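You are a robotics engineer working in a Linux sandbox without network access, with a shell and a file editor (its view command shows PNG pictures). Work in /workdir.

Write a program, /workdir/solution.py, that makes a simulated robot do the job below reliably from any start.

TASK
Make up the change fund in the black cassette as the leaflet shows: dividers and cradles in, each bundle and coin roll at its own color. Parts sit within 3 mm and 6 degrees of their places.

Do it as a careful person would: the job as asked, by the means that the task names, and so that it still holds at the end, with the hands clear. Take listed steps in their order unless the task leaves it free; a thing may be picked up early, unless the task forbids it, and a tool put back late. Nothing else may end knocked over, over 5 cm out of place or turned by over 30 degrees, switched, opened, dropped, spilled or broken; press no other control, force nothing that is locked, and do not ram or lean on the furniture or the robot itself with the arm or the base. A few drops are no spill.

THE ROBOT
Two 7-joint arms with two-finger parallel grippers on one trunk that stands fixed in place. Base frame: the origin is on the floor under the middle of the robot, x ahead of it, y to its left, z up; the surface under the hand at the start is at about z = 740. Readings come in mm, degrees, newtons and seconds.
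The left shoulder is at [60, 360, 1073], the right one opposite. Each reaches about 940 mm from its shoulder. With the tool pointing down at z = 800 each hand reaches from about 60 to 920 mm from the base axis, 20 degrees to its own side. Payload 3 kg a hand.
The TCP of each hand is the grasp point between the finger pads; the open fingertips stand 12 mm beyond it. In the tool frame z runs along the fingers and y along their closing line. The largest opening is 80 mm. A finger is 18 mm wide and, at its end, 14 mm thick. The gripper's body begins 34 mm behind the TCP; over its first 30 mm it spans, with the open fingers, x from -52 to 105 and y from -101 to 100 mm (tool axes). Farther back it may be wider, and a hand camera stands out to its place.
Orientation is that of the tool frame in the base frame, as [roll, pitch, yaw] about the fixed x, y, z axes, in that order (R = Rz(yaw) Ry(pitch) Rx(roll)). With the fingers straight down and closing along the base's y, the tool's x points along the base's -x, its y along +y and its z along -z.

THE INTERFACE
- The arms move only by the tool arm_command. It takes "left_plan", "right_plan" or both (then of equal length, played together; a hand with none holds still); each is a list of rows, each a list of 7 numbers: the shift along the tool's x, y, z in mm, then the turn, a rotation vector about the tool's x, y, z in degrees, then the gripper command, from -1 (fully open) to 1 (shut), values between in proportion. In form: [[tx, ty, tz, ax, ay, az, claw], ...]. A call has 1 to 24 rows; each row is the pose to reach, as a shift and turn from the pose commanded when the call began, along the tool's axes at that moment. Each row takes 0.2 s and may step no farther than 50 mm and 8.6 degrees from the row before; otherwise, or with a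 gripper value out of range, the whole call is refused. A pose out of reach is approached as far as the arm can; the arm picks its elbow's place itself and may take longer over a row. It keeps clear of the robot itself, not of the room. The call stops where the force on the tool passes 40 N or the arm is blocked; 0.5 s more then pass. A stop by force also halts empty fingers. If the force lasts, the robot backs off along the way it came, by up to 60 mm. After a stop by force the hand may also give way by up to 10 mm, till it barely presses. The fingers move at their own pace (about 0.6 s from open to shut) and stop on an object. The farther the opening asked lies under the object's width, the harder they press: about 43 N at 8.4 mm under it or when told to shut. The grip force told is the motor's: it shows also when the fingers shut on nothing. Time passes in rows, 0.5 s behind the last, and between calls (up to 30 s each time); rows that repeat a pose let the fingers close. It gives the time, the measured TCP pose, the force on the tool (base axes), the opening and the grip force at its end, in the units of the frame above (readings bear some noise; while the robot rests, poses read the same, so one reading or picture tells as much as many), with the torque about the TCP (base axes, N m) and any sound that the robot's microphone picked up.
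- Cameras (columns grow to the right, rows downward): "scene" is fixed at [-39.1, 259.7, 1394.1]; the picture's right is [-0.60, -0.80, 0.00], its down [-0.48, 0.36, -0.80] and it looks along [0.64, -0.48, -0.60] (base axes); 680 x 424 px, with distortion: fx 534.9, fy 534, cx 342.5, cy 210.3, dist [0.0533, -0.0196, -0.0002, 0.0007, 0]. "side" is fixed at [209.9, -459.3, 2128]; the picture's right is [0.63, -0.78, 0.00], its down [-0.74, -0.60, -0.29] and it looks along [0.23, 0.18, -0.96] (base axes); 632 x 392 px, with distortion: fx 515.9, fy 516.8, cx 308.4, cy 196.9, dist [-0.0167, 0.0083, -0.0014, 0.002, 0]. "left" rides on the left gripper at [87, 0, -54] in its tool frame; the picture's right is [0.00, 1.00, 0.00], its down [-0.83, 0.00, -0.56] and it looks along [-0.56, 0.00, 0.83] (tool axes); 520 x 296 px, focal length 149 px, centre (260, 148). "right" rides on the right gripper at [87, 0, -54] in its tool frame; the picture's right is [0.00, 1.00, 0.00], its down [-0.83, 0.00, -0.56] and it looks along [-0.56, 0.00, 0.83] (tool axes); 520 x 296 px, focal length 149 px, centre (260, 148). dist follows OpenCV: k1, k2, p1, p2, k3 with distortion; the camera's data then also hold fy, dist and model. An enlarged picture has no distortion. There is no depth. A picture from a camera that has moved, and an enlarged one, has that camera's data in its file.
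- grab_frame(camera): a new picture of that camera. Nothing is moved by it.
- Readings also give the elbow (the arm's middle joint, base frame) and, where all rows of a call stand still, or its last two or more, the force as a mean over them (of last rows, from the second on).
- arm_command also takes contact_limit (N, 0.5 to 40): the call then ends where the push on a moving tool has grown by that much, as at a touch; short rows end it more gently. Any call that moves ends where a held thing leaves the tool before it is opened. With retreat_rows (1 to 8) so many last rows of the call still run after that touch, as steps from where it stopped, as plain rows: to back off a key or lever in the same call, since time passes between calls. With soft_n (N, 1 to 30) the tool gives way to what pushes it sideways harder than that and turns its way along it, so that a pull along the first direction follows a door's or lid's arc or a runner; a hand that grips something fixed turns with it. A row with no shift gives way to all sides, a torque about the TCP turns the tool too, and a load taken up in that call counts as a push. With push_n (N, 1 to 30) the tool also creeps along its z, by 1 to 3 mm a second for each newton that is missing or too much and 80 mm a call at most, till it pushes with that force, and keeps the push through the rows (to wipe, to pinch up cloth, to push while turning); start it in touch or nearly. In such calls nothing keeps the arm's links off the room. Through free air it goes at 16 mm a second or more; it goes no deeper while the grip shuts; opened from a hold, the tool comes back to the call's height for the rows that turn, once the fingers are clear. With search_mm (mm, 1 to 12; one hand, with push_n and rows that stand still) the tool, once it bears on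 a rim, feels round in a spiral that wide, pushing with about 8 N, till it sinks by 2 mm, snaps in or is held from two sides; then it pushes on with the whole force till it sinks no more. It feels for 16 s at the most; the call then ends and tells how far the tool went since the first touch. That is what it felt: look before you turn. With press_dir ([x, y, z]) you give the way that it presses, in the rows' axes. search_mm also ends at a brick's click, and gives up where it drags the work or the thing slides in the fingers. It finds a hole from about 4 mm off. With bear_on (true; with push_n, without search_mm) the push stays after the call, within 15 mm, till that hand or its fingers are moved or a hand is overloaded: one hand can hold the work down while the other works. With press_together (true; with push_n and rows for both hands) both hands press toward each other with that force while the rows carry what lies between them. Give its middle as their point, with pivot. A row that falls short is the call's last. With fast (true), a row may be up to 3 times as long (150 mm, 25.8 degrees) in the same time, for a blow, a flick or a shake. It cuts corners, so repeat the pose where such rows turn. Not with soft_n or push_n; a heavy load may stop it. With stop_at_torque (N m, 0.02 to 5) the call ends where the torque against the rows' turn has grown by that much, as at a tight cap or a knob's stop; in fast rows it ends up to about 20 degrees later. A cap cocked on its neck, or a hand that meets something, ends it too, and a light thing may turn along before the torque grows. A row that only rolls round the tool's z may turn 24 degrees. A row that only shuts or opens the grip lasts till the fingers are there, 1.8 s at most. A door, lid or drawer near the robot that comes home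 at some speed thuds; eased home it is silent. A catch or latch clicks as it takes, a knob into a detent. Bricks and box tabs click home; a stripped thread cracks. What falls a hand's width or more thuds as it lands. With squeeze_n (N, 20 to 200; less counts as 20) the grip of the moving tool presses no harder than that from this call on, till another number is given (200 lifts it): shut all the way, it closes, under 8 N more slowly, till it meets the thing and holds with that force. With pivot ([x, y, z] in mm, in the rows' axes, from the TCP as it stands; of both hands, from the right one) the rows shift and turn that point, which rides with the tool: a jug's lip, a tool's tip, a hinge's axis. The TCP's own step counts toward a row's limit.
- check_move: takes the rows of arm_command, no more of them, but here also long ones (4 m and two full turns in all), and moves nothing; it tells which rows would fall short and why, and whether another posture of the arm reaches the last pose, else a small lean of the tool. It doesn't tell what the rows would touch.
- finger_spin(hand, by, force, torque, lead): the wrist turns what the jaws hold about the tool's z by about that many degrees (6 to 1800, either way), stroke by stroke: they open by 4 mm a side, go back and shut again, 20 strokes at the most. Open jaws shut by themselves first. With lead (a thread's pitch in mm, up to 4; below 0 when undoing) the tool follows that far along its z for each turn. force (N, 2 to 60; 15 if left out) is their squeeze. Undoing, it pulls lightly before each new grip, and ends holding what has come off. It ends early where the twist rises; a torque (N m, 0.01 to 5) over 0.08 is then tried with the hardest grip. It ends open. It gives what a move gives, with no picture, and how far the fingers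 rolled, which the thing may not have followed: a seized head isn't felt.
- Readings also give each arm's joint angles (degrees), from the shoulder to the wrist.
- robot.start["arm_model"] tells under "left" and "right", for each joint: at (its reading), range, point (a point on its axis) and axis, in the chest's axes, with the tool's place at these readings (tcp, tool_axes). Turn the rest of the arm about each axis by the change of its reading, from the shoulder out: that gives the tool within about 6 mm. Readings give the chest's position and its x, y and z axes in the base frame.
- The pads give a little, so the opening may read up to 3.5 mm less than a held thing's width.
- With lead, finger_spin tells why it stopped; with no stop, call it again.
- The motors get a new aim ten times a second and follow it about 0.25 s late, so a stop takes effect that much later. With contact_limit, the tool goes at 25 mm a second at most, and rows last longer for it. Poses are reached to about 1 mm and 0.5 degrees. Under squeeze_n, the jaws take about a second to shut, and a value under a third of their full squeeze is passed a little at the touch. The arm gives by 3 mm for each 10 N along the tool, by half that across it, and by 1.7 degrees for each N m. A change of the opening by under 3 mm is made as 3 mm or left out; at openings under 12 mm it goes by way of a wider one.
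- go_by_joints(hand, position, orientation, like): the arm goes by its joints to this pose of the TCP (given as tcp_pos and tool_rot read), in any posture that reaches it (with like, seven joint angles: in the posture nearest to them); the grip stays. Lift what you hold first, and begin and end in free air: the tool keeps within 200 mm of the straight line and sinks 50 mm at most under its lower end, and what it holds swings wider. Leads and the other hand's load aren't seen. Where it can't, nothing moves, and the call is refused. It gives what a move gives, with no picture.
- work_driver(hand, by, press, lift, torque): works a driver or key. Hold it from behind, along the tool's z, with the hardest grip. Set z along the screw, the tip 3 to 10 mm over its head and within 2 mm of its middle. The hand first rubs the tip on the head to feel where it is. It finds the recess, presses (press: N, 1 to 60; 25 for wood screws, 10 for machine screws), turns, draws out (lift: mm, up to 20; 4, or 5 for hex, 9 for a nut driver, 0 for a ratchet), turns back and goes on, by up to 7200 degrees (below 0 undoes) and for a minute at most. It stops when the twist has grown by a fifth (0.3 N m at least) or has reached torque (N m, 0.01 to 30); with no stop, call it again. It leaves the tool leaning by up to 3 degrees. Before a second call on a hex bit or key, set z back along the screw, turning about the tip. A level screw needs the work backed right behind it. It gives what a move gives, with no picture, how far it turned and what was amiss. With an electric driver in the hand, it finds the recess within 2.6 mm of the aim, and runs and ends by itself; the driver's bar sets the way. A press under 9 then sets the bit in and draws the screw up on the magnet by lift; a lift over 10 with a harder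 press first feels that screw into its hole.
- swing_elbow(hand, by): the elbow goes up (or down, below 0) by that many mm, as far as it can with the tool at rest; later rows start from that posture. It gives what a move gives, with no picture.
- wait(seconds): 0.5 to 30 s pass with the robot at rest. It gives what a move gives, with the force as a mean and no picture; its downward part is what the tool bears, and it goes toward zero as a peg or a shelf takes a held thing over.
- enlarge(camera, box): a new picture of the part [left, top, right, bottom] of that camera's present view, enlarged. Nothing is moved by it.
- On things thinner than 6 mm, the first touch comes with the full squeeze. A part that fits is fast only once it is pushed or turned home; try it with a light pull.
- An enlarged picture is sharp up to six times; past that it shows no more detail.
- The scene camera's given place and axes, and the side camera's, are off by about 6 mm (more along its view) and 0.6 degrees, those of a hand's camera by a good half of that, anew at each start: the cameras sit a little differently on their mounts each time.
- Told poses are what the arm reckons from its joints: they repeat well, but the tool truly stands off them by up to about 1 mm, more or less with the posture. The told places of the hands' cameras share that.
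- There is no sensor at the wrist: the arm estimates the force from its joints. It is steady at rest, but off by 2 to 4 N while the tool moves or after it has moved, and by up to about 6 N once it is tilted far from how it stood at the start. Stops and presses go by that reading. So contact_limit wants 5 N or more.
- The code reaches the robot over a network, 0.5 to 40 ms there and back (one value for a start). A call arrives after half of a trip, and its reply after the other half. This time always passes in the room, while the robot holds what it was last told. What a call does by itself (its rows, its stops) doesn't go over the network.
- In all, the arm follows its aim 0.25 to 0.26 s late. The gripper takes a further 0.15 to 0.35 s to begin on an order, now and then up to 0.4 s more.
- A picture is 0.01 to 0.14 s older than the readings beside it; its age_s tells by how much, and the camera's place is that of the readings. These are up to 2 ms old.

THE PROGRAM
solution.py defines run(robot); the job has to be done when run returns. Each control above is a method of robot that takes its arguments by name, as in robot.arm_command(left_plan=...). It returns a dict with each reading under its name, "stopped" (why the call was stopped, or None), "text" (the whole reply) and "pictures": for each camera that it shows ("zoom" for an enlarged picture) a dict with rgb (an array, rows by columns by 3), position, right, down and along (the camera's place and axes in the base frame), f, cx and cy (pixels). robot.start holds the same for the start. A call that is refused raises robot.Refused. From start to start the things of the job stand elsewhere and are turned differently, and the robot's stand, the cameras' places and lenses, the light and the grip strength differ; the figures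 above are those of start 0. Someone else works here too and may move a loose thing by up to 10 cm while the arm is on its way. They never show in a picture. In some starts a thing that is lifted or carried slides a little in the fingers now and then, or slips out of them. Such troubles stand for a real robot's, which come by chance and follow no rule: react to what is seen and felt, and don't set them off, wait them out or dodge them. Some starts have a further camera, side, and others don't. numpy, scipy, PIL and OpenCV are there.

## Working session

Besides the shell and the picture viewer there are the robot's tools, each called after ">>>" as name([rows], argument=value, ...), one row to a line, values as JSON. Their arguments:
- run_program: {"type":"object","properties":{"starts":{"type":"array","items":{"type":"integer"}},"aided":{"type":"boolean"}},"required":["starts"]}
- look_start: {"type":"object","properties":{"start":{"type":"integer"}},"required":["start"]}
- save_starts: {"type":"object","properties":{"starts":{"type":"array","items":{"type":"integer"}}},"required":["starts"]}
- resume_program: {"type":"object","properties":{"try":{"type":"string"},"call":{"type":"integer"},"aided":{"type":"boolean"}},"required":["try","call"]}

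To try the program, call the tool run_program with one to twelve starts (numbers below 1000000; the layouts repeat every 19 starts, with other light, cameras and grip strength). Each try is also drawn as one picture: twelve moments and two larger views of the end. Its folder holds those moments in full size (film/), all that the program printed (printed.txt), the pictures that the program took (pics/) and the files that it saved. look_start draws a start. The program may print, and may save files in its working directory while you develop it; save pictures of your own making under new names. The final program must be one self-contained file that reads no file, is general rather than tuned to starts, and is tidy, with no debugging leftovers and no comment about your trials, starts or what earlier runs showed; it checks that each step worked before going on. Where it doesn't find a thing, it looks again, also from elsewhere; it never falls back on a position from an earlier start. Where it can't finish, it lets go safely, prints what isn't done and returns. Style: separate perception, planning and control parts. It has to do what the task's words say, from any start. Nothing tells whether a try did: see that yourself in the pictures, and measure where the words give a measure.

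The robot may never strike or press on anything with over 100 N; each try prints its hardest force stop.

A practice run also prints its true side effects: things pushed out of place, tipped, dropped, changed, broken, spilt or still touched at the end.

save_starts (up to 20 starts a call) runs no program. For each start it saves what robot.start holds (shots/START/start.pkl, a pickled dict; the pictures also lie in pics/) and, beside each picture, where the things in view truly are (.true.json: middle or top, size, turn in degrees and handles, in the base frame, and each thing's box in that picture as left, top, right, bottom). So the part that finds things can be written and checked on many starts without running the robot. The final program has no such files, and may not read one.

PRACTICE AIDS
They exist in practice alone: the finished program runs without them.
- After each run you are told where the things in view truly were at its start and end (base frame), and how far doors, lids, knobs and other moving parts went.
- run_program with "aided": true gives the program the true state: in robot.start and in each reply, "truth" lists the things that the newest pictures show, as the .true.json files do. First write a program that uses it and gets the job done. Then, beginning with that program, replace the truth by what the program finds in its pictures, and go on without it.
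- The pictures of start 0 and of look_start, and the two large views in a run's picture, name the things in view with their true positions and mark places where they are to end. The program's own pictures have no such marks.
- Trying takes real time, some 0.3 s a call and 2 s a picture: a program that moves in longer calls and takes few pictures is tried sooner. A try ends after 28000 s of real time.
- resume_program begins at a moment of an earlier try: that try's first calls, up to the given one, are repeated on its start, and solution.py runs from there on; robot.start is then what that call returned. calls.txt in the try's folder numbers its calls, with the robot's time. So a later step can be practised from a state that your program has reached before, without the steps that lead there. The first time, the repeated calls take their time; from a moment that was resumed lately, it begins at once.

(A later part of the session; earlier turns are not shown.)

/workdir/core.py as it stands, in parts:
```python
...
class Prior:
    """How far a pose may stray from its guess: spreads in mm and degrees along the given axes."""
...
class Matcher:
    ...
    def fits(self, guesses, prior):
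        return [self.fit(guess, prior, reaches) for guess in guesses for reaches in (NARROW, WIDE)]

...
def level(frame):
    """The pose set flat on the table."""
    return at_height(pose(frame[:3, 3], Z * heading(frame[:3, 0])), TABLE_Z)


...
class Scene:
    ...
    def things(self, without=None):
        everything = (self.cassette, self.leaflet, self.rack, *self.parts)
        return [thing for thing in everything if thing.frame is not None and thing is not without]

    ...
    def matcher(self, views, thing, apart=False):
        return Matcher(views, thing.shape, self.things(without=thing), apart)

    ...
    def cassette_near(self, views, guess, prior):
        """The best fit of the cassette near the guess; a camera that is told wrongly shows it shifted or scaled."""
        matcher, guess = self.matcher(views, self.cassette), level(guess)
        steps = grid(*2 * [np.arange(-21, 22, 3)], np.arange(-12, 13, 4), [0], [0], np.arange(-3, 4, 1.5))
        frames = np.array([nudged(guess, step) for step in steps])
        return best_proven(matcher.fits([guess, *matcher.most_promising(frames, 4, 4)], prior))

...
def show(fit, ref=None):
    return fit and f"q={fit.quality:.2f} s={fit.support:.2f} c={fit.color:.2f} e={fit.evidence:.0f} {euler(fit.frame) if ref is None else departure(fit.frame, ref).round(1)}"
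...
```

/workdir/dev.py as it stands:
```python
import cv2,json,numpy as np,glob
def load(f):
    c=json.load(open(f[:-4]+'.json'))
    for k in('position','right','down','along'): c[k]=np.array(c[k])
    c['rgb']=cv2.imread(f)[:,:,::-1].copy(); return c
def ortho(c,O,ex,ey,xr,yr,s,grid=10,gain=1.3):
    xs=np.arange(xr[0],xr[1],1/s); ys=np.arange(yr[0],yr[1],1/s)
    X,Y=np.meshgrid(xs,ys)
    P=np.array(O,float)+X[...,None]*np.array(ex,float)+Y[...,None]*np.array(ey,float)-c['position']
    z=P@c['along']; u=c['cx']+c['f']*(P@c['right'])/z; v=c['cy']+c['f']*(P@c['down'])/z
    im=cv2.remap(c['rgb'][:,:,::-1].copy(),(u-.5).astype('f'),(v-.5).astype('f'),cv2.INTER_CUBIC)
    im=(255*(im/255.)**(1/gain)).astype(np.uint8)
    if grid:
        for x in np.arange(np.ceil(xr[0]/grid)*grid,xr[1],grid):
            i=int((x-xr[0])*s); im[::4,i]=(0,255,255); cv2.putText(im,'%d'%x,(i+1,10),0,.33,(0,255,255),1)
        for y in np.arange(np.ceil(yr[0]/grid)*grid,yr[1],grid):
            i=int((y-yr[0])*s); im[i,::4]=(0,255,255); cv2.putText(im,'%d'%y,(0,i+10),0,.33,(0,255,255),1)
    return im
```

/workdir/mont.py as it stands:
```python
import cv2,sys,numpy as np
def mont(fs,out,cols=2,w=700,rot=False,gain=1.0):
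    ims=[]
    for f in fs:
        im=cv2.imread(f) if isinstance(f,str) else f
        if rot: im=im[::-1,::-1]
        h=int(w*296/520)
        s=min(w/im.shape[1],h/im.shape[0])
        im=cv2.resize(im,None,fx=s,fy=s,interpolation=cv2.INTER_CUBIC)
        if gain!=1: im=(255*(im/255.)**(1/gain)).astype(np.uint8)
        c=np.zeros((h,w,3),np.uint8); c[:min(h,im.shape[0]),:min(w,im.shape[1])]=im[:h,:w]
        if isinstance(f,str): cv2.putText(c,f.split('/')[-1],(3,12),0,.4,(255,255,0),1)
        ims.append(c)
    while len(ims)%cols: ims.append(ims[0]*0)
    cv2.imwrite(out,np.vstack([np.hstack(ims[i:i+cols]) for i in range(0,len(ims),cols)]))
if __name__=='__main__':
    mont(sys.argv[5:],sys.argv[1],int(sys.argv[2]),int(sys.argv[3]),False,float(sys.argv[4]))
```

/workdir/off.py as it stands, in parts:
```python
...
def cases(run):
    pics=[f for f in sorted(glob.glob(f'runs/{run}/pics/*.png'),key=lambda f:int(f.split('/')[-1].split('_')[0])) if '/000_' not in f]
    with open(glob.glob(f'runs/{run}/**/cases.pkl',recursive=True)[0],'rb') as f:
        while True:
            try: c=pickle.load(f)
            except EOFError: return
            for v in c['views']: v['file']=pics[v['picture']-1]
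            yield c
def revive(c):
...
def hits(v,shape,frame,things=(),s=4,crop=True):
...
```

>>> run_program(starts=[3002,3003,3004,3005,3006,3007,3008,3009,3010,3011], aided=true)

```text
start 3002: the program ran to its end; ended at 517 s after 410 calls; force stops 0; side effects: none; picture: runs/017_start3002/film.png
truly, at the start (base frame, mm): bill divider middle [545.0, -38.0, 767.0], turned -1.0 degrees; bill divider middle [546.0, 0.0, 767.0], turned -1.0 degrees; bill divider middle [547.0, 38.0, 767.0], turned -1.0 degrees; one dollar bundle middle [548.0, 114.0, 778.0], turned -1.0 degrees; five dollar bundle middle [549.0, 190.0, 778.0], turned -1.0 degrees; ten dollar bundle middle [547.0, 76.0, 778.0], turned -1.0 degrees; twenty dollar bundle middle [549.0, 152.0, 778.0], turned -1.0 degrees; red coin cradle middle [618.0, -580.0, 753.0], turned -143.0 degrees; penny roll middle [721.0, -491.0, 755.0], turned -86.0 degrees; blue coin cradle middle [609.0, -454.0, 753.0], turned -108.0 degrees; nickel roll middle [728.0, -595.0, 756.0], turned -86.0 degrees; green coin cradle middle [455.0, -642.0, 753.0], turned 141.0 degrees; dime roll middle [717.0, -440.0, 754.0], turned -86.0 degrees; orange coin cradle middle [397.0, -407.0, 753.0], turned -88.0 degrees; quarter roll middle [724.0, -542.0, 757.0], turned -86.0 degrees; bill rack middle [547.0, 76.0, 750.0], turned -1.0 degrees
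truly, at the end (base frame, mm): bill divider middle [625.0, -155.0, 770.0], turned 0.0 degrees; bill divider middle [625.0, -126.0, 770.0], turned 0.0 degrees; bill divider middle [625.0, -184.0, 770.0], turned 0.0 degrees; one dollar bundle middle [624.0, -110.0, 781.0], turned 0.0 degrees; five dollar bundle middle [625.0, -140.0, 781.0], turned 0.0 degrees; ten dollar bundle middle [624.0, -169.0, 781.0], turned 0.0 degrees; twenty dollar bundle middle [625.0, -198.0, 781.0], turned 0.0 degrees; red coin cradle middle [576.0, -257.0, 765.0], turned -90.0 degrees; penny roll middle [577.0, -258.0, 776.0], turned -90.0 degrees; blue coin cradle middle [577.0, -325.0, 765.0], turned -90.0 degrees; nickel roll middle [578.0, -325.0, 777.0], turned -90.0 degrees; green coin cradle middle [673.0, -257.0, 765.0], turned 90.0 degrees; dime roll middle [672.0, -257.0, 775.0], turned -90.0 degrees; orange coin cradle middle [674.0, -325.0, 765.0], turned -90.0 degrees; quarter roll middle [673.0, -324.0, 778.0], turned -90.0 degrees; coin roll rest middle [722.0, -518.0, 744.0], turned -86.0 degrees
The change fund is made up.

start 3003: the program ran to its end; ended at 759 s after 529 calls; force stops 0; side effects: none; picture: runs/017_start3003/film.png
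truly, at the start (base frame, mm): bill divider middle [526.0, 157.0, 767.0], turned -7.0 degrees; bill divider middle [530.0, 195.0, 767.0], turned -7.0 degrees; bill divider middle [535.0, 232.0, 767.0], turned -7.0 degrees; one dollar bundle middle [545.0, 308.0, 778.0], turned -7.0 degrees; five dollar bundle middle [554.0, 383.0, 778.0], turned -7.0 degrees; ten dollar bundle middle [540.0, 270.0, 778.0], turned -7.0 degrees; twenty dollar bundle middle [549.0, 345.0, 778.0], turned -7.0 degrees; red coin cradle middle [629.0, -309.0, 753.0], turned -77.0 degrees; penny roll middle [760.0, -312.0, 755.0], turned -97.0 degrees; blue coin cradle middle [627.0, -225.0, 753.0], turned -76.0 degrees; nickel roll middle [746.0, -415.0, 756.0], turned -97.0 degrees; green coin cradle middle [544.0, -438.0, 753.0], turned -49.0 degrees; dime roll middle [767.0, -261.0, 754.0], turned -97.0 degrees; orange coin cradle middle [464.0, -231.0, 753.0], turned 129.0 degrees; quarter roll middle [753.0, -362.0, 757.0], turned -97.0 degrees; bill rack middle [540.0, 270.0, 750.0], turned -7.0 degrees
truly, at the end (base frame, mm): bill divider middle [625.0, 45.0, 770.0], turned 0.0 degrees; bill divider middle [624.0, 75.0, 770.0], turned 0.0 degrees; bill divider middle [625.0, 17.0, 770.0], turned 0.0 degrees; one dollar bundle middle [625.0, 89.0, 781.0], turned 0.0 degrees; five dollar bundle middle [624.0, 61.0, 781.0], turned 0.0 degrees; ten dollar bundle middle [624.0, 31.0, 781.0], turned 0.0 degrees; twenty dollar bundle middle [624.0, 3.0, 781.0], turned 0.0 degrees; red coin cradle middle [577.0, -56.0, 765.0], turned -90.0 degrees; penny roll middle [577.0, -56.0, 776.0], turned -90.0 degrees; blue coin cradle middle [576.0, -125.0, 765.0], turned -90.0 degrees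; nickel roll middle [576.0, -125.0, 777.0], turned -90.0 degrees; green coin cradle middle [673.0, -57.0, 765.0], turned -90.0 degrees; dime roll middle [674.0, -56.0, 775.0], turned -90.0 degrees; orange coin cradle middle [673.0, -124.0, 765.0], turned 90.0 degrees; quarter roll middle [674.0, -124.0, 778.0], turned -90.0 degrees; bill rack middle [540.0, 270.0, 750.0], turned -7.0 degrees
The red cradle: it was not found.
The change fund is made up.

start 3004: the program ran to its end; ended at 1207 s after 779 calls; force stops 0; side effects: none; picture: runs/017_start3004/film.png
truly, at the start (base frame, mm): bill divider middle [561.0, 120.0, 767.0], turned -10.0 degrees; bill divider middle [568.0, 158.0, 767.0], turned -10.0 degrees; bill divider middle [574.0, 195.0, 767.0], turned -10.0 degrees; one dollar bundle middle [587.0, 270.0, 778.0], turned -10.0 degrees; five dollar bundle middle [600.0, 345.0, 778.0], turned -10.0 degrees; ten dollar bundle middle [581.0, 233.0, 778.0], turned -10.0 degrees; twenty dollar bundle middle [594.0, 308.0, 778.0], turned -10.0 degrees; red coin cradle middle [587.0, -437.0, 753.0], turned -69.0 degrees; penny roll middle [742.0, -359.0, 755.0], turned -96.0 degrees; blue coin cradle middle [574.0, -268.0, 753.0], turned -97.0 degrees; nickel roll middle [731.0, -462.0, 756.0], turned -96.0 degrees; green coin cradle middle [473.0, -580.0, 753.0], turned -126.0 degrees; dime roll middle [747.0, -308.0, 754.0], turned -96.0 degrees; orange coin cradle middle [615.0, -336.0, 753.0], turned -80.0 degrees; quarter roll middle [736.0, -410.0, 757.0], turned -96.0 degrees; bill rack middle [581.0, 233.0, 750.0], turned -10.0 degrees
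truly, at the end (base frame, mm): bill divider middle [675.0, 24.0, 770.0], turned 0.0 degrees; bill divider middle [676.0, -5.0, 770.0], turned 0.0 degrees; bill divider middle [676.0, -34.0, 770.0], turned 0.0 degrees; one dollar bundle middle [674.0, 39.0, 781.0], turned 0.0 degrees; five dollar bundle middle [674.0, 10.0, 781.0], turned 1.0 degrees; ten dollar bundle middle [674.0, -19.0, 781.0], turned 0.0 degrees; twenty dollar bundle middle [674.0, -48.0, 781.0], turned 0.0 degrees; red coin cradle middle [627.0, -107.0, 765.0], turned -90.0 degrees; penny roll middle [628.0, -106.0, 776.0], turned -90.0 degrees; blue coin cradle middle [627.0, -175.0, 765.0], turned -90.0 degrees; nickel roll middle [628.0, -174.0, 777.0], turned -90.0 degrees; green coin cradle middle [724.0, -107.0, 765.0], turned -90.0 degrees; dime roll middle [725.0, -106.0, 775.0], turned -90.0 degrees; orange coin cradle middle [724.0, -175.0, 765.0], turned -90.0 degrees; quarter roll middle [724.0, -174.0, 778.0], turned -90.0 degrees; bill rack middle [581.0, 233.0, 750.0], turned -10.0 degrees
The blue cradle: it slipped out of the fingers.
The blue cradle: it is not where it was seen.
The red bundle: it does not seem to sit right.
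The purple bundle: it slipped out of the fingers.
The orange cradle: it was not found.
The orange cradle: it was not found.
Not done: orange cradle.

start 3005: the program ran to its end; ended at 527 s after 413 calls; force stops 0; side effects: none; picture: runs/017_start3005/film.png
truly, at the start (base frame, mm): bill divider middle [683.0, 107.0, 767.0], turned 26.0 degrees; bill divider middle [666.0, 141.0, 767.0], turned 26.0 degrees; bill divider middle [649.0, 175.0, 767.0], turned 26.0 degrees; one dollar bundle middle [615.0, 243.0, 778.0], turned 26.0 degrees; five dollar bundle middle [582.0, 311.0, 778.0], turned 26.0 degrees; ten dollar bundle middle [632.0, 209.0, 778.0], turned 26.0 degrees; twenty dollar bundle middle [599.0, 277.0, 778.0], turned 26.0 degrees; red coin cradle middle [592.0, -392.0, 753.0], turned -83.0 degrees; penny roll middle [705.0, -374.0, 755.0], turned -83.0 degrees; blue coin cradle middle [427.0, -190.0, 753.0], turned 91.0 degrees; nickel roll middle [717.0, -477.0, 756.0], turned -83.0 degrees; green coin cradle middle [502.0, -567.0, 753.0], turned -34.0 degrees; dime roll middle [699.0, -323.0, 754.0], turned -83.0 degrees; orange coin cradle middle [421.0, -423.0, 753.0], turned 6.0 degrees; quarter roll middle [711.0, -425.0, 757.0], turned -83.0 degrees; bill rack middle [632.0, 209.0, 750.0], turned 26.0 degrees
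truly, at the end (base frame, mm): bill divider middle [625.0, -26.0, 770.0], turned 0.0 degrees; bill divider middle [625.0, -54.0, 770.0], turned 0.0 degrees; bill divider middle [626.0, -84.0, 770.0], turned 0.0 degrees; one dollar bundle middle [624.0, -12.0, 781.0], turned 0.0 degrees; five dollar bundle middle [625.0, -40.0, 781.0], turned 0.0 degrees; ten dollar bundle middle [625.0, -69.0, 781.0], turned 0.0 degrees; twenty dollar bundle middle [625.0, -97.0, 781.0], turned 0.0 degrees; red coin cradle middle [577.0, -157.0, 765.0], turned -90.0 degrees; penny roll middle [578.0, -156.0, 776.0], turned -90.0 degrees; blue coin cradle middle [577.0, -225.0, 765.0], turned 90.0 degrees; nickel roll middle [577.0, -225.0, 777.0], turned -90.0 degrees; green coin cradle middle [674.0, -157.0, 765.0], turned -90.0 degrees; dime roll middle [673.0, -158.0, 775.0], turned -90.0 degrees; orange coin cradle middle [673.0, -225.0, 765.0], turned 90.0 degrees; quarter roll middle [674.0, -224.0, 778.0], turned -90.0 degrees; coin roll rest middle [708.0, -401.0, 744.0], turned -83.0 degrees
The change fund is made up.

start 3006: the program ran to its end; ended at 1084 s after 703 calls; force stops 0; side effects: none; picture: runs/017_start3006/film.png
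truly, at the start (base frame, mm): bill divider middle [671.0, 152.0, 767.0], turned -28.0 degrees; bill divider middle [688.0, 186.0, 767.0], turned -28.0 degrees; bill divider middle [706.0, 220.0, 767.0], turned -28.0 degrees; one dollar bundle middle [742.0, 287.0, 778.0], turned -28.0 degrees; five dollar bundle middle [777.0, 354.0, 778.0], turned -28.0 degrees; ten dollar bundle middle [724.0, 253.0, 778.0], turned -28.0 degrees; twenty dollar bundle middle [759.0, 320.0, 778.0], turned -28.0 degrees; red coin cradle middle [577.0, -454.0, 753.0], turned -93.0 degrees; penny roll middle [770.0, -388.0, 755.0], turned -103.0 degrees; blue coin cradle middle [442.0, -249.0, 753.0], turned 141.0 degrees; nickel roll middle [746.0, -488.0, 756.0], turned -103.0 degrees; green coin cradle middle [577.0, -572.0, 753.0], turned -122.0 degrees; dime roll middle [782.0, -337.0, 754.0], turned -103.0 degrees; orange coin cradle middle [586.0, -318.0, 753.0], turned -92.0 degrees; quarter roll middle [758.0, -437.0, 757.0], turned -103.0 degrees; change fund cassette middle [675.0, -80.0, 761.0], turned -90.0 degrees
truly, at the end (base frame, mm): bill divider middle [676.0, 25.0, 770.0], turned 0.0 degrees; bill divider middle [675.0, -33.0, 770.0], turned 0.0 degrees; bill divider middle [675.0, -4.0, 770.0], turned 0.0 degrees; one dollar bundle middle [674.0, 39.0, 781.0], turned 0.0 degrees; five dollar bundle middle [675.0, 11.0, 781.0], turned 0.0 degrees; ten dollar bundle middle [674.0, -19.0, 781.0], turned 0.0 degrees; twenty dollar bundle middle [674.0, -47.0, 781.0], turned 0.0 degrees; red coin cradle middle [627.0, -106.0, 765.0], turned -90.0 degrees; penny roll middle [628.0, -106.0, 776.0], turned -90.0 degrees; blue coin cradle middle [627.0, -175.0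, 765.0], turned 90.0 degrees; nickel roll middle [626.0, -175.0, 777.0], turned -90.0 degrees; green coin cradle middle [724.0, -107.0, 765.0], turned -90.0 degrees; dime roll middle [725.0, -106.0, 775.0], turned -90.0 degrees; orange coin cradle middle [724.0, -175.0, 765.0], turned -90.0 degrees; quarter roll middle [725.0, -176.0, 778.0], turned -90.0 degrees; coin roll rest middle [764.0, -414.0, 744.0], turned -103.0 degrees
The red cradle: it was not found.
The red cradle: it was not found.
Not done: red cradle.

start 3007: the program ran to its end; ended at 557 s after 428 calls; force stops 0; side effects: none; picture: runs/017_start3007/film.png
truly, at the start (base frame, mm): bill divider middle [709.0, -4.0, 767.0], turned 13.0 degrees; bill divider middle [700.0, 33.0, 767.0], turned 13.0 degrees; bill divider middle [692.0, 70.0, 767.0], turned 13.0 degrees; one dollar bundle middle [674.0, 144.0, 778.0], turned 13.0 degrees; five dollar bundle middle [657.0, 218.0, 778.0], turned 13.0 degrees; ten dollar bundle middle [683.0, 107.0, 778.0], turned 13.0 degrees; twenty dollar bundle middle [665.0, 181.0, 778.0], turned 13.0 degrees; red coin cradle middle [520.0, -603.0, 753.0], turned -98.0 degrees; penny roll middle [740.0, -525.0, 755.0], turned -83.0 degrees; blue coin cradle middle [432.0, -296.0, 753.0], turned -106.0 degrees; nickel roll middle [753.0, -628.0, 756.0], turned -83.0 degrees; green coin cradle middle [548.0, -737.0, 753.0], turned 113.0 degrees; dime roll middle [734.0, -474.0, 754.0], turned -83.0 degrees; orange coin cradle middle [589.0, -524.0, 753.0], turned -92.0 degrees; quarter roll middle [747.0, -576.0, 757.0], turned -83.0 degrees; bill rack middle [683.0, 107.0, 750.0], turned 13.0 degrees
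truly, at the end (base frame, mm): bill divider middle [625.0, -155.0, 770.0], turned 0.0 degrees; bill divider middle [625.0, -184.0, 770.0], turned 0.0 degrees; bill divider middle [625.0, -126.0, 770.0], turned 0.0 degrees; one dollar bundle middle [624.0, -111.0, 781.0], turned 0.0 degrees; five dollar bundle middle [624.0, -140.0, 781.0], turned 0.0 degrees; ten dollar bundle middle [624.0, -169.0, 781.0], turned 0.0 degrees; twenty dollar bundle middle [625.0, -198.0, 781.0], turned 0.0 degrees; red coin cradle middle [577.0, -256.0, 765.0], turned -90.0 degrees; penny roll middle [577.0, -256.0, 776.0], turned -90.0 degrees; blue coin cradle middle [577.0, -325.0, 765.0], turned -90.0 degrees; nickel roll middle [577.0, -326.0, 777.0], turned -90.0 degrees; green coin cradle middle [674.0, -256.0, 765.0], turned 90.0 degrees; dime roll middle [674.0, -256.0, 775.0], turned -90.0 degrees; orange coin cradle middle [674.0, -324.0, 765.0], turned -90.0 degrees; quarter roll middle [674.0, -323.0, 778.0], turned -90.0 degrees; coin roll rest middle [744.0, -552.0, 744.0], turned -83.0 degrees
The change fund is made up.

start 3008: the program ran to its end; ended at 986 s after 660 calls; force stops 0; side effects: none; picture: runs/017_start3008/film.png
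truly, at the start (base frame, mm): bill divider middle [748.0, 122.0, 767.0], turned 17.0 degrees; bill divider middle [737.0, 158.0, 767.0], turned 17.0 degrees; bill divider middle [726.0, 194.0, 767.0], turned 17.0 degrees; one dollar bundle middle [703.0, 267.0, 778.0], turned 17.0 degrees; five dollar bundle middle [680.0, 339.0, 778.0], turned 17.0 degrees; ten dollar bundle middle [714.0, 230.0, 778.0], turned 17.0 degrees; twenty dollar bundle middle [692.0, 303.0, 778.0], turned 17.0 degrees; red coin cradle middle [567.0, -354.0, 753.0], turned -79.0 degrees; penny roll middle [825.0, -340.0, 755.0], turned -90.0 degrees; blue coin cradle middle [677.0, -280.0, 753.0], turned -92.0 degrees; nickel roll middle [825.0, -443.0, 756.0], turned -90.0 degrees; green coin cradle middle [627.0, -486.0, 753.0], turned -150.0 degrees; dime roll middle [825.0, -288.0, 754.0], turned -90.0 degrees; orange coin cradle middle [689.0, -353.0, 753.0], turned -84.0 degrees; quarter roll middle [825.0, -391.0, 757.0], turned -90.0 degrees; bill rack middle [714.0, 230.0, 750.0], turned 17.0 degrees
truly, at the end (base frame, mm): bill divider middle [726.0, 24.0, 770.0], turned 0.0 degrees; bill divider middle [725.0, -5.0, 770.0], turned 0.0 degrees; bill divider middle [725.0, -34.0, 770.0], turned 0.0 degrees; one dollar bundle middle [725.0, 39.0, 781.0], turned 0.0 degrees; five dollar bundle middle [724.0, 10.0, 781.0], turned 0.0 degrees; ten dollar bundle middle [725.0, -19.0, 781.0], turned 0.0 degrees; twenty dollar bundle middle [725.0, -47.0, 781.0], turned 0.0 degrees; red coin cradle middle [677.0, -107.0, 765.0], turned -90.0 degrees; penny roll middle [678.0, -106.0, 776.0], turned -90.0 degrees; blue coin cradle middle [677.0, -174.0, 765.0], turned -90.0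 degrees; nickel roll middle [678.0, -175.0, 777.0], turned -91.0 degrees; green coin cradle middle [774.0, -107.0, 765.0], turned -90.0 degrees; dime roll middle [774.0, -106.0, 775.0], turned -90.0 degrees; orange coin cradle middle [773.0, -175.0, 765.0], turned -90.0 degrees; quarter roll middle [773.0, -174.0, 778.0], turned -90.0 degrees
The orange cradle: it was not found.
The orange cradle: it was not found.
Not done: orange cradle.

start 3009: the program ran to its end; ended at 1018 s after 673 calls; force stops 0; side effects: none; picture: runs/017_start3009/film.png
truly, at the start (base frame, mm): bill divider middle [664.0, 62.0, 767.0], turned -3.0 degrees; bill divider middle [666.0, 100.0, 767.0], turned -3.0 degrees; bill divider middle [668.0, 138.0, 767.0], turned -3.0 degrees; one dollar bundle middle [672.0, 213.0, 778.0], turned -3.0 degrees; five dollar bundle middle [676.0, 289.0, 778.0], turned -3.0 degrees; ten dollar bundle middle [670.0, 175.0, 778.0], turned -3.0 degrees; twenty dollar bundle middle [674.0, 251.0, 778.0], turned -3.0 degrees; red coin cradle middle [548.0, -463.0, 753.0], turned -99.0 degrees; penny roll middle [743.0, -420.0, 755.0], turned -82.0 degrees; blue coin cradle middle [561.0, -335.0, 753.0], turned -98.0 degrees; nickel roll middle [757.0, -522.0, 756.0], turned -82.0 degrees; green coin cradle middle [590.0, -582.0, 753.0], turned -61.0 degrees; dime roll middle [735.0, -369.0, 754.0], turned -82.0 degrees; orange coin cradle middle [620.0, -398.0, 753.0], turned -91.0 degrees; quarter roll middle [750.0, -470.0, 757.0], turned -82.0 degrees; bill rack middle [670.0, 175.0, 750.0], turned -3.0 degrees
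truly, at the end (base frame, mm): bill divider middle [676.0, -26.0, 770.0], turned 0.0 degrees; bill divider middle [675.0, -55.0, 770.0], turned 0.0 degrees; bill divider middle [675.0, -84.0, 770.0], turned 0.0 degrees; one dollar bundle middle [675.0, -11.0, 781.0], turned 0.0 degrees; five dollar bundle middle [674.0, -40.0, 781.0], turned 0.0 degrees; ten dollar bundle middle [674.0, -69.0, 781.0], turned 0.0 degrees; twenty dollar bundle middle [674.0, -98.0, 781.0], turned 0.0 degrees; red coin cradle middle [627.0, -157.0, 765.0], turned -90.0 degrees; penny roll middle [628.0, -157.0, 776.0], turned -90.0 degrees; blue coin cradle middle [627.0, -225.0, 765.0], turned -90.0 degrees; nickel roll middle [628.0, -225.0, 777.0], turned -90.0 degrees; green coin cradle middle [723.0, -157.0, 765.0], turned -90.0 degrees; dime roll middle [724.0, -156.0, 775.0], turned -90.0 degrees; orange coin cradle middle [724.0, -225.0, 765.0], turned -90.0 degrees; quarter roll middle [723.0, -224.0, 778.0], turned -90.0 degrees; coin roll rest middle [747.0, -446.0, 744.0], turned -82.0 degrees
The red cradle: it was not found.
The red cradle: it was not found.
Not done: red cradle.

start 3010: the program ran to its end; ended at 3897 s after 2753 calls; force stops 0; side effects: none; picture: runs/017_start3010/film.png
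truly, at the start (base frame, mm): bill divider middle [611.0, -3.0, 767.0], turned 4.0 degrees; bill divider middle [609.0, 35.0, 767.0], turned 4.0 degrees; bill divider middle [606.0, 73.0, 767.0], turned 4.0 degrees; one dollar bundle middle [601.0, 149.0, 778.0], turned 4.0 degrees; five dollar bundle middle [596.0, 224.0, 778.0], turned 4.0 degrees; ten dollar bundle middle [604.0, 111.0, 778.0], turned 4.0 degrees; twenty dollar bundle middle [599.0, 186.0, 778.0], turned 4.0 degrees; red coin cradle middle [590.0, -565.0, 753.0], turned 126.0 degrees; penny roll middle [818.0, -472.0, 755.0], turned -84.0 degrees; blue coin cradle middle [535.0, -294.0, 753.0], turned -62.0 degrees; nickel roll middle [829.0, -575.0, 756.0], turned -84.0 degrees; green coin cradle middle [625.0, -683.0, 753.0], turned -148.0 degrees; dime roll middle [812.0, -420.0, 754.0], turned -84.0 degrees; orange coin cradle middle [668.0, -411.0, 753.0], turned -163.0 degrees; quarter roll middle [823.0, -522.0, 757.0], turned -84.0 degrees; bill rack middle [604.0, 111.0, 750.0], turned 4.0 degrees
truly, at the end (base frame, mm): bill divider middle [725.0, -76.0, 770.0], turned 0.0 degrees; bill divider middle [726.0, -134.0, 770.0], turned 0.0 degrees; bill divider middle [725.0, -105.0, 770.0], turned 0.0 degrees; one dollar bundle middle [724.0, -61.0, 781.0], turned 0.0 degrees; five dollar bundle middle [724.0, -90.0, 781.0], turned 0.0 degrees; ten dollar bundle middle [724.0, -120.0, 781.0], turned 0.0 degrees; twenty dollar bundle middle [725.0, -148.0, 781.0], turned 0.0 degrees; red coin cradle middle [677.0, -207.0, 765.0], turned 90.0 degrees; penny roll middle [678.0, -208.0, 776.0], turned -90.0 degrees; blue coin cradle middle [677.0, -275.0, 765.0], turned -90.0 degrees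; nickel roll middle [677.0, -274.0, 777.0], turned 90.0 degrees; green coin cradle middle [773.0, -206.0, 765.0], turned -90.0 degrees; dime roll middle [772.0, -205.0, 775.0], turned 90.0 degrees; orange coin cradle middle [774.0, -274.0, 765.0], turned -90.0 degrees; quarter roll middle [775.0, -274.0, 778.0], turned -90.0 degrees
The green roll: it did not go in.
The green roll: it did not go in.
The green roll: it did not go in.
The green roll: it cannot be put in as it is held.
The green roll: it did not go in.
The green roll: it did not go in.
The green roll: it did not go in.
The green roll: it did not go in.
The green roll: it did not go in.
The green roll: it cannot be put in as it is held.
The blue roll: it cannot be put in as it is held.
The blue roll: it cannot be put in as it is held.
The blue roll: it cannot be put in as it is held.
The blue roll: it cannot be put in as it is held.
The blue roll: it cannot be put in as it is held.
The blue roll: it cannot be put in as it is held.
The blue roll: it cannot be put in as it is held.
The blue roll: it cannot be put in as it is held.
The green cradle: it was not found.
The red cradle: it was not found.
The green cradle: it was not found.
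The red cradle: the left arm was stopped on its way.
The red cradle: the left arm was stopped on its way.
The red cradle: the left arm was stopped on its way.
The red cradle: the left arm was stopped on its way.
The red cradle: the left arm was stopped on its way.
The red cradle: the left arm was stopped on its way.
The red cradle: the left arm was stopped on its way.
The red cradle: the left arm was stopped on its way.
The red cradle: the left arm was stopped on its way.
The red cradle: the left arm was stopped on its way.
Not done: green cradle, red cradle.

start 3011: the program ran to its end; ended at 963 s after 649 calls; force stops 0; side effects: none; picture: runs/017_start3011/film.png
truly, at the start (base frame, mm): bill divider middle [524.0, 7.0, 767.0], turned 3.0 degrees; bill divider middle [522.0, 45.0, 767.0], turned 3.0 degrees; bill divider middle [520.0, 83.0, 767.0], turned 3.0 degrees; one dollar bundle middle [516.0, 159.0, 778.0], turned 3.0 degrees; five dollar bundle middle [512.0, 235.0, 778.0], turned 3.0 degrees; ten dollar bundle middle [518.0, 121.0, 778.0], turned 3.0 degrees; twenty dollar bundle middle [514.0, 197.0, 778.0], turned 3.0 degrees; red coin cradle middle [553.0, -532.0, 753.0], turned 130.0 degrees; penny roll middle [704.0, -433.0, 755.0], turned -86.0 degrees; blue coin cradle middle [560.0, -372.0, 753.0], turned -92.0 degrees; nickel roll middle [711.0, -536.0, 756.0], turned -86.0 degrees; green coin cradle middle [523.0, -663.0, 753.0], turned -7.0 degrees; dime roll middle [701.0, -381.0, 754.0], turned -86.0 degrees; orange coin cradle middle [453.0, -423.0, 753.0], turned 89.0 degrees; quarter roll middle [708.0, -484.0, 757.0], turned -86.0 degrees; change fund cassette middle [625.0, -180.0, 761.0], turned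 -90.0 degrees
truly, at the end (base frame, mm): bill divider middle [625.0, -105.0, 770.0], turned 0.0 degrees; bill divider middle [625.0, -76.0, 770.0], turned 0.0 degrees; bill divider middle [625.0, -134.0, 770.0], turned 0.0 degrees; one dollar bundle middle [625.0, -61.0, 781.0], turned 0.0 degrees; five dollar bundle middle [625.0, -90.0, 781.0], turned 0.0 degrees; ten dollar bundle middle [625.0, -119.0, 781.0], turned 0.0 degrees; twenty dollar bundle middle [624.0, -147.0, 781.0], turned 0.0 degrees; red coin cradle middle [577.0, -207.0, 765.0], turned 90.0 degrees; penny roll middle [578.0, -206.0, 776.0], turned -90.0 degrees; blue coin cradle middle [576.0, -275.0, 765.0], turned -90.0 degrees; nickel roll middle [577.0, -274.0, 777.0], turned -90.0 degrees; green coin cradle middle [674.0, -207.0, 765.0], turned 90.0 degrees; dime roll middle [673.0, -207.0, 775.0], turned -90.0 degrees; orange coin cradle middle [674.0, -275.0, 765.0], turned 90.0 degrees; quarter roll middle [674.0, -274.0, 778.0], turned -90.0 degrees; coin roll rest middle [706.0, -460.0, 744.0], turned -86.0 degrees
The red cradle: it was not found.
The red cradle: it was not found.
Not done: red cradle.
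```

```bash
cd /workdir; grep -h -B1 "RECHECK" runs/017*/log.txt | sed 's/  */ /g' | cut -c1-150; echo; grep -h -B1 "FINAL.*cradle" runs/016*/log.txt runs/017*/log.txt | grep track | awk '{print $5,$6,$7}' | sort | head -12; python3 odd.py 017_start3010 | grep -v "way up" | cut -c1-140 | head -60
```

```text
 465.7 track red cradle q=0.74 s=0.74 c=0.98 e=291 [-0.1 -0.2 0.4 -0.3 -0.1 -0.1] ERR [ 0.3 -0.9 -1.6] yaw -90 tilt 0
 465.7 RECHECK red cradle [0.34 0.18]
--
 470.0 track red cradle q=0.77 s=0.77 c=0.95 e=338 [ 0. -0.1 0.6 0. 0. -0.1] ERR [-0.2 -0.1 -0.8] yaw -90 tilt 0
 470.0 RECHECK red cradle [0.65 0.46]
--
 646.8 track orange cradle q=0.83 s=0.83 c=1.00 e=308 [-0.2 0. 0.1 -0.2 -0. -0.1] ERR [-0.5 -0.4 -0.8] yaw 90 tilt 0
 646.8 RECHECK orange cradle [0.34 0.19]
--
 646.8 track red cradle q=0.73 s=0.73 c=1.00 e=302 [-0.5 0. 0.6 -0.3 -0.2 0.2] ERR [-0.4 -0.7 -0.1] yaw -90 tilt 0
 646.8 RECHECK red cradle [0.64 0.25]
--
 477.0 track red cradle q=0.77 s=0.77 c=1.00 e=332 [ 0.6 0.1 0.2 0.1 -0.4 0. ] ERR [ 0.2 -0.2 0.1] yaw -90 tilt 0
 477.0 RECHECK red cradle [0.42 0.14]
--
 474.6 track orange cradle q=0.75 s=0.75 c=1.00 e=234 [-0.2 0.1 0.5 -0.2 -0.2 -0. ] ERR [-0.4 -0. -0.9] yaw -90 tilt 0
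 474.6 RECHECK orange cradle [0.28 0.14]
--
 474.6 track blue cradle q=0.71 s=0.71 c=1.00 e=236 [-0.1 0. 1.1 -0.3 0.2 0.2] ERR [-0.2 0.1 -0.4] yaw -90 tilt 0
 474.6 RECHECK blue cradle [0.36 0.3 ]
 474.6 track red cradle q=0.71 s=0.71 c=0.99 e=275 [-0.6 0.1 1. -0.1 -0. -0.1] ERR [-0.1 -0.7 -0.3] yaw -90 tilt 0
 474.6 RECHECK red cradle [0.82 0.41]
--
 470.3 track green cradle q=0.83 s=0.83 c=0.97 e=415 [-0.1 -0.1 0.3 0.1 -0.3 -0.1] ERR [-0. -0.4 -0.6] yaw -90 tilt 0
 470.3 RECHECK green cradle [0.59 0.19]
--
 470.3 track red cradle q=0.71 s=0.71 c=1.00 e=266 [ 0.4 -0.1 0.2 0.5 0. -0.1] ERR [-0.3 -0.3 -0.5] yaw -90 tilt 0
 470.3 RECHECK red cradle [0.55 0.1 ]
--
 478.5 track orange cradle q=0.86 s=0.86 c=1.00 e=352 [ 0.4 0.2 -0.2 -0.1 -0.8 0.1] ERR [ 0.9 -0.9 -1.3] yaw -90 tilt 0
 478.5 RECHECK orange cradle [0.4 0.17]
--
 478.5 track red cradle q=0.73 s=0.73 c=1.00 e=300 [ 0.1 0.5 0.4 0.3 0.1 -0.1] ERR [ 0.2 -0.5 -0.6] yaw 90 tilt 0
 478.5 RECHECK red cradle [0.37 0.3 ]
--
 497.0 track red cradle q=0.65 s=0.65 c=1.00 e=209 [ 0.2 0. 0.3 0.1 -0.1 0. ] ERR [-0.6 0.4 -1.1] yaw -90 tilt 0
 497.0 RECHECK red cradle [0.4 0.29]
--
2562.5 track orange cradle q=0.78 s=0.78 c=1.00 e=264 [-0.4 0.1 0.5 -0. -0. -0. ] ERR [0.4 0.1 0.1] yaw -90 tilt 0
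2562.5 RECHECK orange cradle [0.73 0.15]
2562.5 track green cradle q=0.78 s=0.78 c=0.97 e=321 [-1. 0.9 1. 0.1 0.2 -0.1] ERR [-0.1 0. 0.6] yaw -90 tilt 0
2562.5 RECHECK green cradle [0.44 0.25]
--
2562.5 track red cradle q=0.73 s=0.73 c=0.98 e=286 [ 0.6 -0.8 0.9 0.2 -0.2 0. ] ERR [ 0.3 -0.1 0.7] yaw -90 tilt 0
2562.5 RECHECK red cradle [0.57 0.27]
--
2562.5 track red bundle q=0.93 s=0.93 c=1.00 e=459 [-0.2 1. 1.9 3.1 -0.6 -0.2] ERR [0.8 1.8 1.6] yaw 0 tilt 0
2562.5 RECHECK red bundle [2.65 3.15]
--
 479.4 track red cradle q=0.70 s=0.70 c=0.99 e=240 [-0.1 0.1 0.3 0.3 -0.3 -0.1] ERR [-0.4 -0.5 -0.5] yaw -90 tilt 0
 479.4 RECHECK red cradle [0.43 0.23]

q=0.67 s=0.67 c=1.00
q=0.70 s=0.70 c=1.00
q=0.70 s=0.70 c=1.00
q=0.71 s=0.71 c=0.99
q=0.72 s=0.72 c=0.99
q=0.72 s=0.72 c=1.00
q=0.72 s=0.72 c=1.00
q=0.73 s=0.73 c=0.99
q=0.73 s=0.73 c=1.00
q=0.73 s=0.73 c=1.00
q=0.73 s=0.73 c=1.00
q=0.74 s=0.74 c=0.99
##### runs/017_start3010
   61.1 survey divider q=0.60 c=1.00 [607.5 -8.2 766.8 0.2 0.3 3.9] ERR [-3.5 -5.2 -0.2] yaw -0 tilt 0
61.1 == divider
   61.1 pick left [-20. 0. 22.01] [0.12 0. -0.99] cost 2.7 opening 15.0
118.5 == divider
   151.0 astray [-0.53 0.57 -4.62 0.04 -0.16 -0.29] F [-4.1 -1.6 9.8]
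   156.4 result divider [2.36 1.13]
280.5 == green roll
   293.7 cassette q=0.69 c=0.82 [14.3 0.3 -0.4 -0. 0.1 0.2]
   298.2 sunk [0.99 0.46 12.24 -0.03 -0.39 -0.01]
   305.4 sunk [0.09 -0.26 11.94 -0.05 0.19 0.03]
   312.7 sunk [0.48 0.01 11.96 -0.04 -0.42 0.12]
   319.8 sunk [0.04 0.2 12.18 -0.05 0.16 0.09]
   327.0 sunk [0.03 -0.64 11.74 -0.05 -0.03 -0.37]
   334.3 sunk [0.52 0.52 12.11 -0.05 -0.06 0.11]
   341.5 sunk [0. -0.2 12.08 -0.04 -0.1 0.12]
   348.7 sunk [0.11 -0.21 11.99 -0.05 -0.07 0.12]
   356.7 sunk [0.24 -0.31 12.03 -0.05 -0.08 -0.28]
   363.9 sunk [-0.14 -0.28 12.27 -0.04 -0.1 0.27]
   363.9 SETBACK it did not go in
   363.9 set down [490. -90. 752.67]
   387.7 explored green roll q=0.84 c=0.79 [489.7 -86.7 749.6 -64. -0.7 179.7] ERR [-0.3 0.3 0.6] yaw 90 tilt 90
   406.0 examined green roll [489.7 -86.6 750.3 -2. -1.1 -179.9] ERR [-0.3 0.4 1.3] yaw -90 tilt 90
   427.7 sunk [1.37 0.25 11.14 0.26 -0.6 0.27]
   432.2 in hand 0.91 [-2.5 -0.2 1.7 -0. -3.6 0.1] ERR [3.9 -0.2 -2. ] yaw -89 tilt 92
   435.5 sunk [0.08 0.18 9.57 -0.05 -0.18 -0.28]
   438.3 cassette q=0.49 c=0.76 [-6.4 -0. 0.2 0. -0. -0.2]
   440.0 in hand 0.9 [0.4 0.1 -0.6 -0. -1.8 -0.1] ERR [3.4 -0.2 -1. ] yaw -89 tilt 91
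   443.1 sunk [0.12 0.13 9.42 0.06 -0.2 -0.17]
   445.8 cassette q=0.54 c=0.87 [-3.8 -0.6 0.1 0. -0. -0.3]
   447.6 in hand 0.83 [0.4 -0. -0.1 -0. -1.4 0.2] ERR [3.1 -0.4 -1.3] yaw -89 tilt 90
   450.6 sunk [1.03 -0.23 10.15 -0.16 0.21 0.13]
   453.4 cassette q=0.60 c=0.88 [10.5 -0.2 0.2 0. -0. -0.3]
   455.2 in hand 0.88 [0.1 0.2 -0.2 -0. -0.9 0.2] ERR [3.3 -0.2 -1.2] yaw -89 tilt 90
   459.6 sunk [0.49 0.25 10.44 -0.16 0.01 -0.1 ]
   464.1 in hand 0.85 [0.3 0. -0. -0. 0.1 0.1] ERR [2.8 0.2 -0.9] yaw 89 tilt 89
   468.5 sunk [1.17 -0.43 10.09 -0.06 -0.32 -0.06]
   473.1 in hand 0.91 [0.2 -0.2 -0.1 -0. -0.2 0.1] ERR [3. 0.3 -1.2] yaw -90 tilt 90
   477.4 sunk [-0.11 0.47 10.36 0.24 -0.11 0.03]
   482.0 in hand 0.89 [-0.1 -0. -0.1 -0. -0.1 0. ] ERR [3. -0.3 -0.9] yaw -90 tilt 89
   484.9 sunk [-0.15 0.25 10.69 -0.05 0.05 0.02]
   492.1 sunk [0.28 -0.52 10.51 -0.06 -0.19 -0.04]
   496.6 in hand 0.89 [-0.2 -0.1 0. -0. -0.1 0.1] ERR [3.1 -0.2 -0.9] yaw -90 tilt 90
   499.4 sunk [1.04 0.16 10.46 -0.06 -0.28 -0.07]
   499.4 SETBACK it did not go in
   499.4 set down [490. -90. 755.19]
   523.0 explored green roll q=0.79 c=0.87 [486.6 -91.8 749.4 152.8 0.6 -0.6] ERR [0.6 0.2 0.4] yaw 89 tilt 90
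   544.9 examined green roll [486.5 -91.4 750. 11.4 1.1 0. ] ERR [0.5 0.6 1. ] yaw -90 tilt 90
   565.8 sunk [0.3 0.13 11.53 -0.05 -0.39 0.02]
   573.1 sunk [0.12 0. 11.63 0.05 -0.38 0.05]
   580.5 sunk [0.06 0.29 11.61 0.05 -0.2 0.09]
   587.9 sunk [0.92 0.36 11.71 0.14 -0.19 -0.43]
   595.5 sunk [-0.21 -0.12 11.63 -0.06 0.03 0.23]
   602.8 sunk [1.05 0.54 11.66 -0.06 -0.35 -0.26]
   609.9 sunk [0.32 0.44 11.73 -0.06 -0.1 0.3 ]
   617.9 sunk [0.68 0.25 11.83 0.15 -0.24 -0.22]
   625.1 sunk [1.14 -0.17 12.19 0.04 0.36 0.32]
   633.2 sunk [1.19 0.2 11.64 0.05 -0.22 -0.18]
   633.2 SETBACK it did not go in
   633.2 set down [490. -90. 758.71]
```

```bash
cd /workdir; grep -n "SETBACK\|==" runs/017_start3010/log.txt | sed 's/  */ /g' | awk 'NR>18' | cut -c1-90 | head -50; grep -B3 -A1 "SETBACK the left arm was" runs/017_start3010/log.txt | head -14 | sed 's/  */ /g' | cut -c1-330
```

```text
734:1467.2 SETBACK it cannot be put in as it is held
738:1477.1 == blue roll
775:1533.8 SETBACK it cannot be put in as it is held
806:1621.1 SETBACK it cannot be put in as it is held
831:1695.9 SETBACK it cannot be put in as it is held
863:1775.0 SETBACK it cannot be put in as it is held
896:1854.8 SETBACK it cannot be put in as it is held
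930:1938.1 SETBACK it cannot be put in as it is held
960:2019.4 SETBACK it cannot be put in as it is held
1001:2156.6 SETBACK it cannot be put in as it is held
1013:2225.3 == red roll
1064:2309.1 == green roll
1082:2363.8 == blue roll
1100:2428.8 == blue bundle
1113:2459.7 == red bundle
1126:2487.4 == yellow bundle
1139:2514.6 == purple bundle
1177:2562.5 == orange cradle
1185:2612.1 == green cradle
1211:2827.2 SETBACK it was not found
1212:2827.2 == red cradle
1246:3085.0 SETBACK it was not found
1247:3085.0 == green cradle
1271:3271.9 SETBACK it was not found
1272:3271.9 == red cradle
1283:3333.9 SETBACK the left arm was stopped on its way
1294:3391.2 SETBACK the left arm was stopped on its way
1305:3448.4 SETBACK the left arm was stopped on its way
1316:3505.0 SETBACK the left arm was stopped on its way
1328:3561.6 SETBACK the left arm was stopped on its way
1339:3620.3 SETBACK the left arm was stopped on its way
1351:3679.7 SETBACK the left arm was stopped on its way
1362:3738.3 SETBACK the left arm was stopped on its way
1374:3795.7 SETBACK the left arm was stopped on its way
1385:3853.1 SETBACK the left arm was stopped on its way
1386:3853.1 == red bundle
3322.4 survey red cradle None 
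3331.6 survey red cradle None 
3333.9 stop: it fell short miss [ 36.1 11.82 -21.74 1.11 1.77 -5.88] F [-0.8 3.5 1.6] op 79.8
3333.9 SETBACK the left arm was stopped on its way
3350.0 cassette q=0.60 s=0.60 c=0.88 e=438 [ 0. -0.1 -0.3 0. -0.1 -0.1]
--
3381.4 survey red cradle None 
3389.6 survey red cradle None 
3391.2 stop: it fell short miss [ 36.54 12.96 -22.71 1.07 2.08 -6.37] F [-1.4 2.9 1.7] op 79.8
3391.2 SETBACK the left arm was stopped on its way
3407.5 cassette q=0.60 s=0.60 c=0.92 e=455 [-0. 0.1 0. 0. 0.1 0. ]
--
3438.9 survey red cradle None 
3447.0 survey red cradle None 
```

```bash
cd /workdir; cat > t3.py <<'E'
from off import *
for c in cases('017_start3010'):
    if c['tag']=='cassette' and abs(c['t']-293.7)<.2:
        V,sc,p=revive(c); m=sc.matcher(V,sc.cassette); prior=Prior((10, 10, 1.5, 0.2, 0.2, 5))
        fs=m.fits([level(sc.cassette.frame)],prior)+[sc.cassette_near(V,sc.cassette.frame,prior)]
        for f in fs: print(show(f))
        ims=[hits(V[0],sc.cassette.shape,f.frame,sc.things(without=sc.cassette),s=2,crop=False)[1] for f in (fs[0],fs[2])]
        cv2.imwrite('v/a.png',np.vstack(ims)); break
E
python3 t3.py
```

```text
q=0.63 s=0.72 c=0.67 e=117 [ 725.7 -179.6  739.6    0.     0.1    0.3]
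q=0.63 s=0.73 c=0.67 e=118 [ 725.7 -179.5  739.6    0.     0.1    0.3]
q=0.69 s=0.69 c=0.82 e=121 [ 739.2 -179.4  739.5    0.     0.1    0.3]
```

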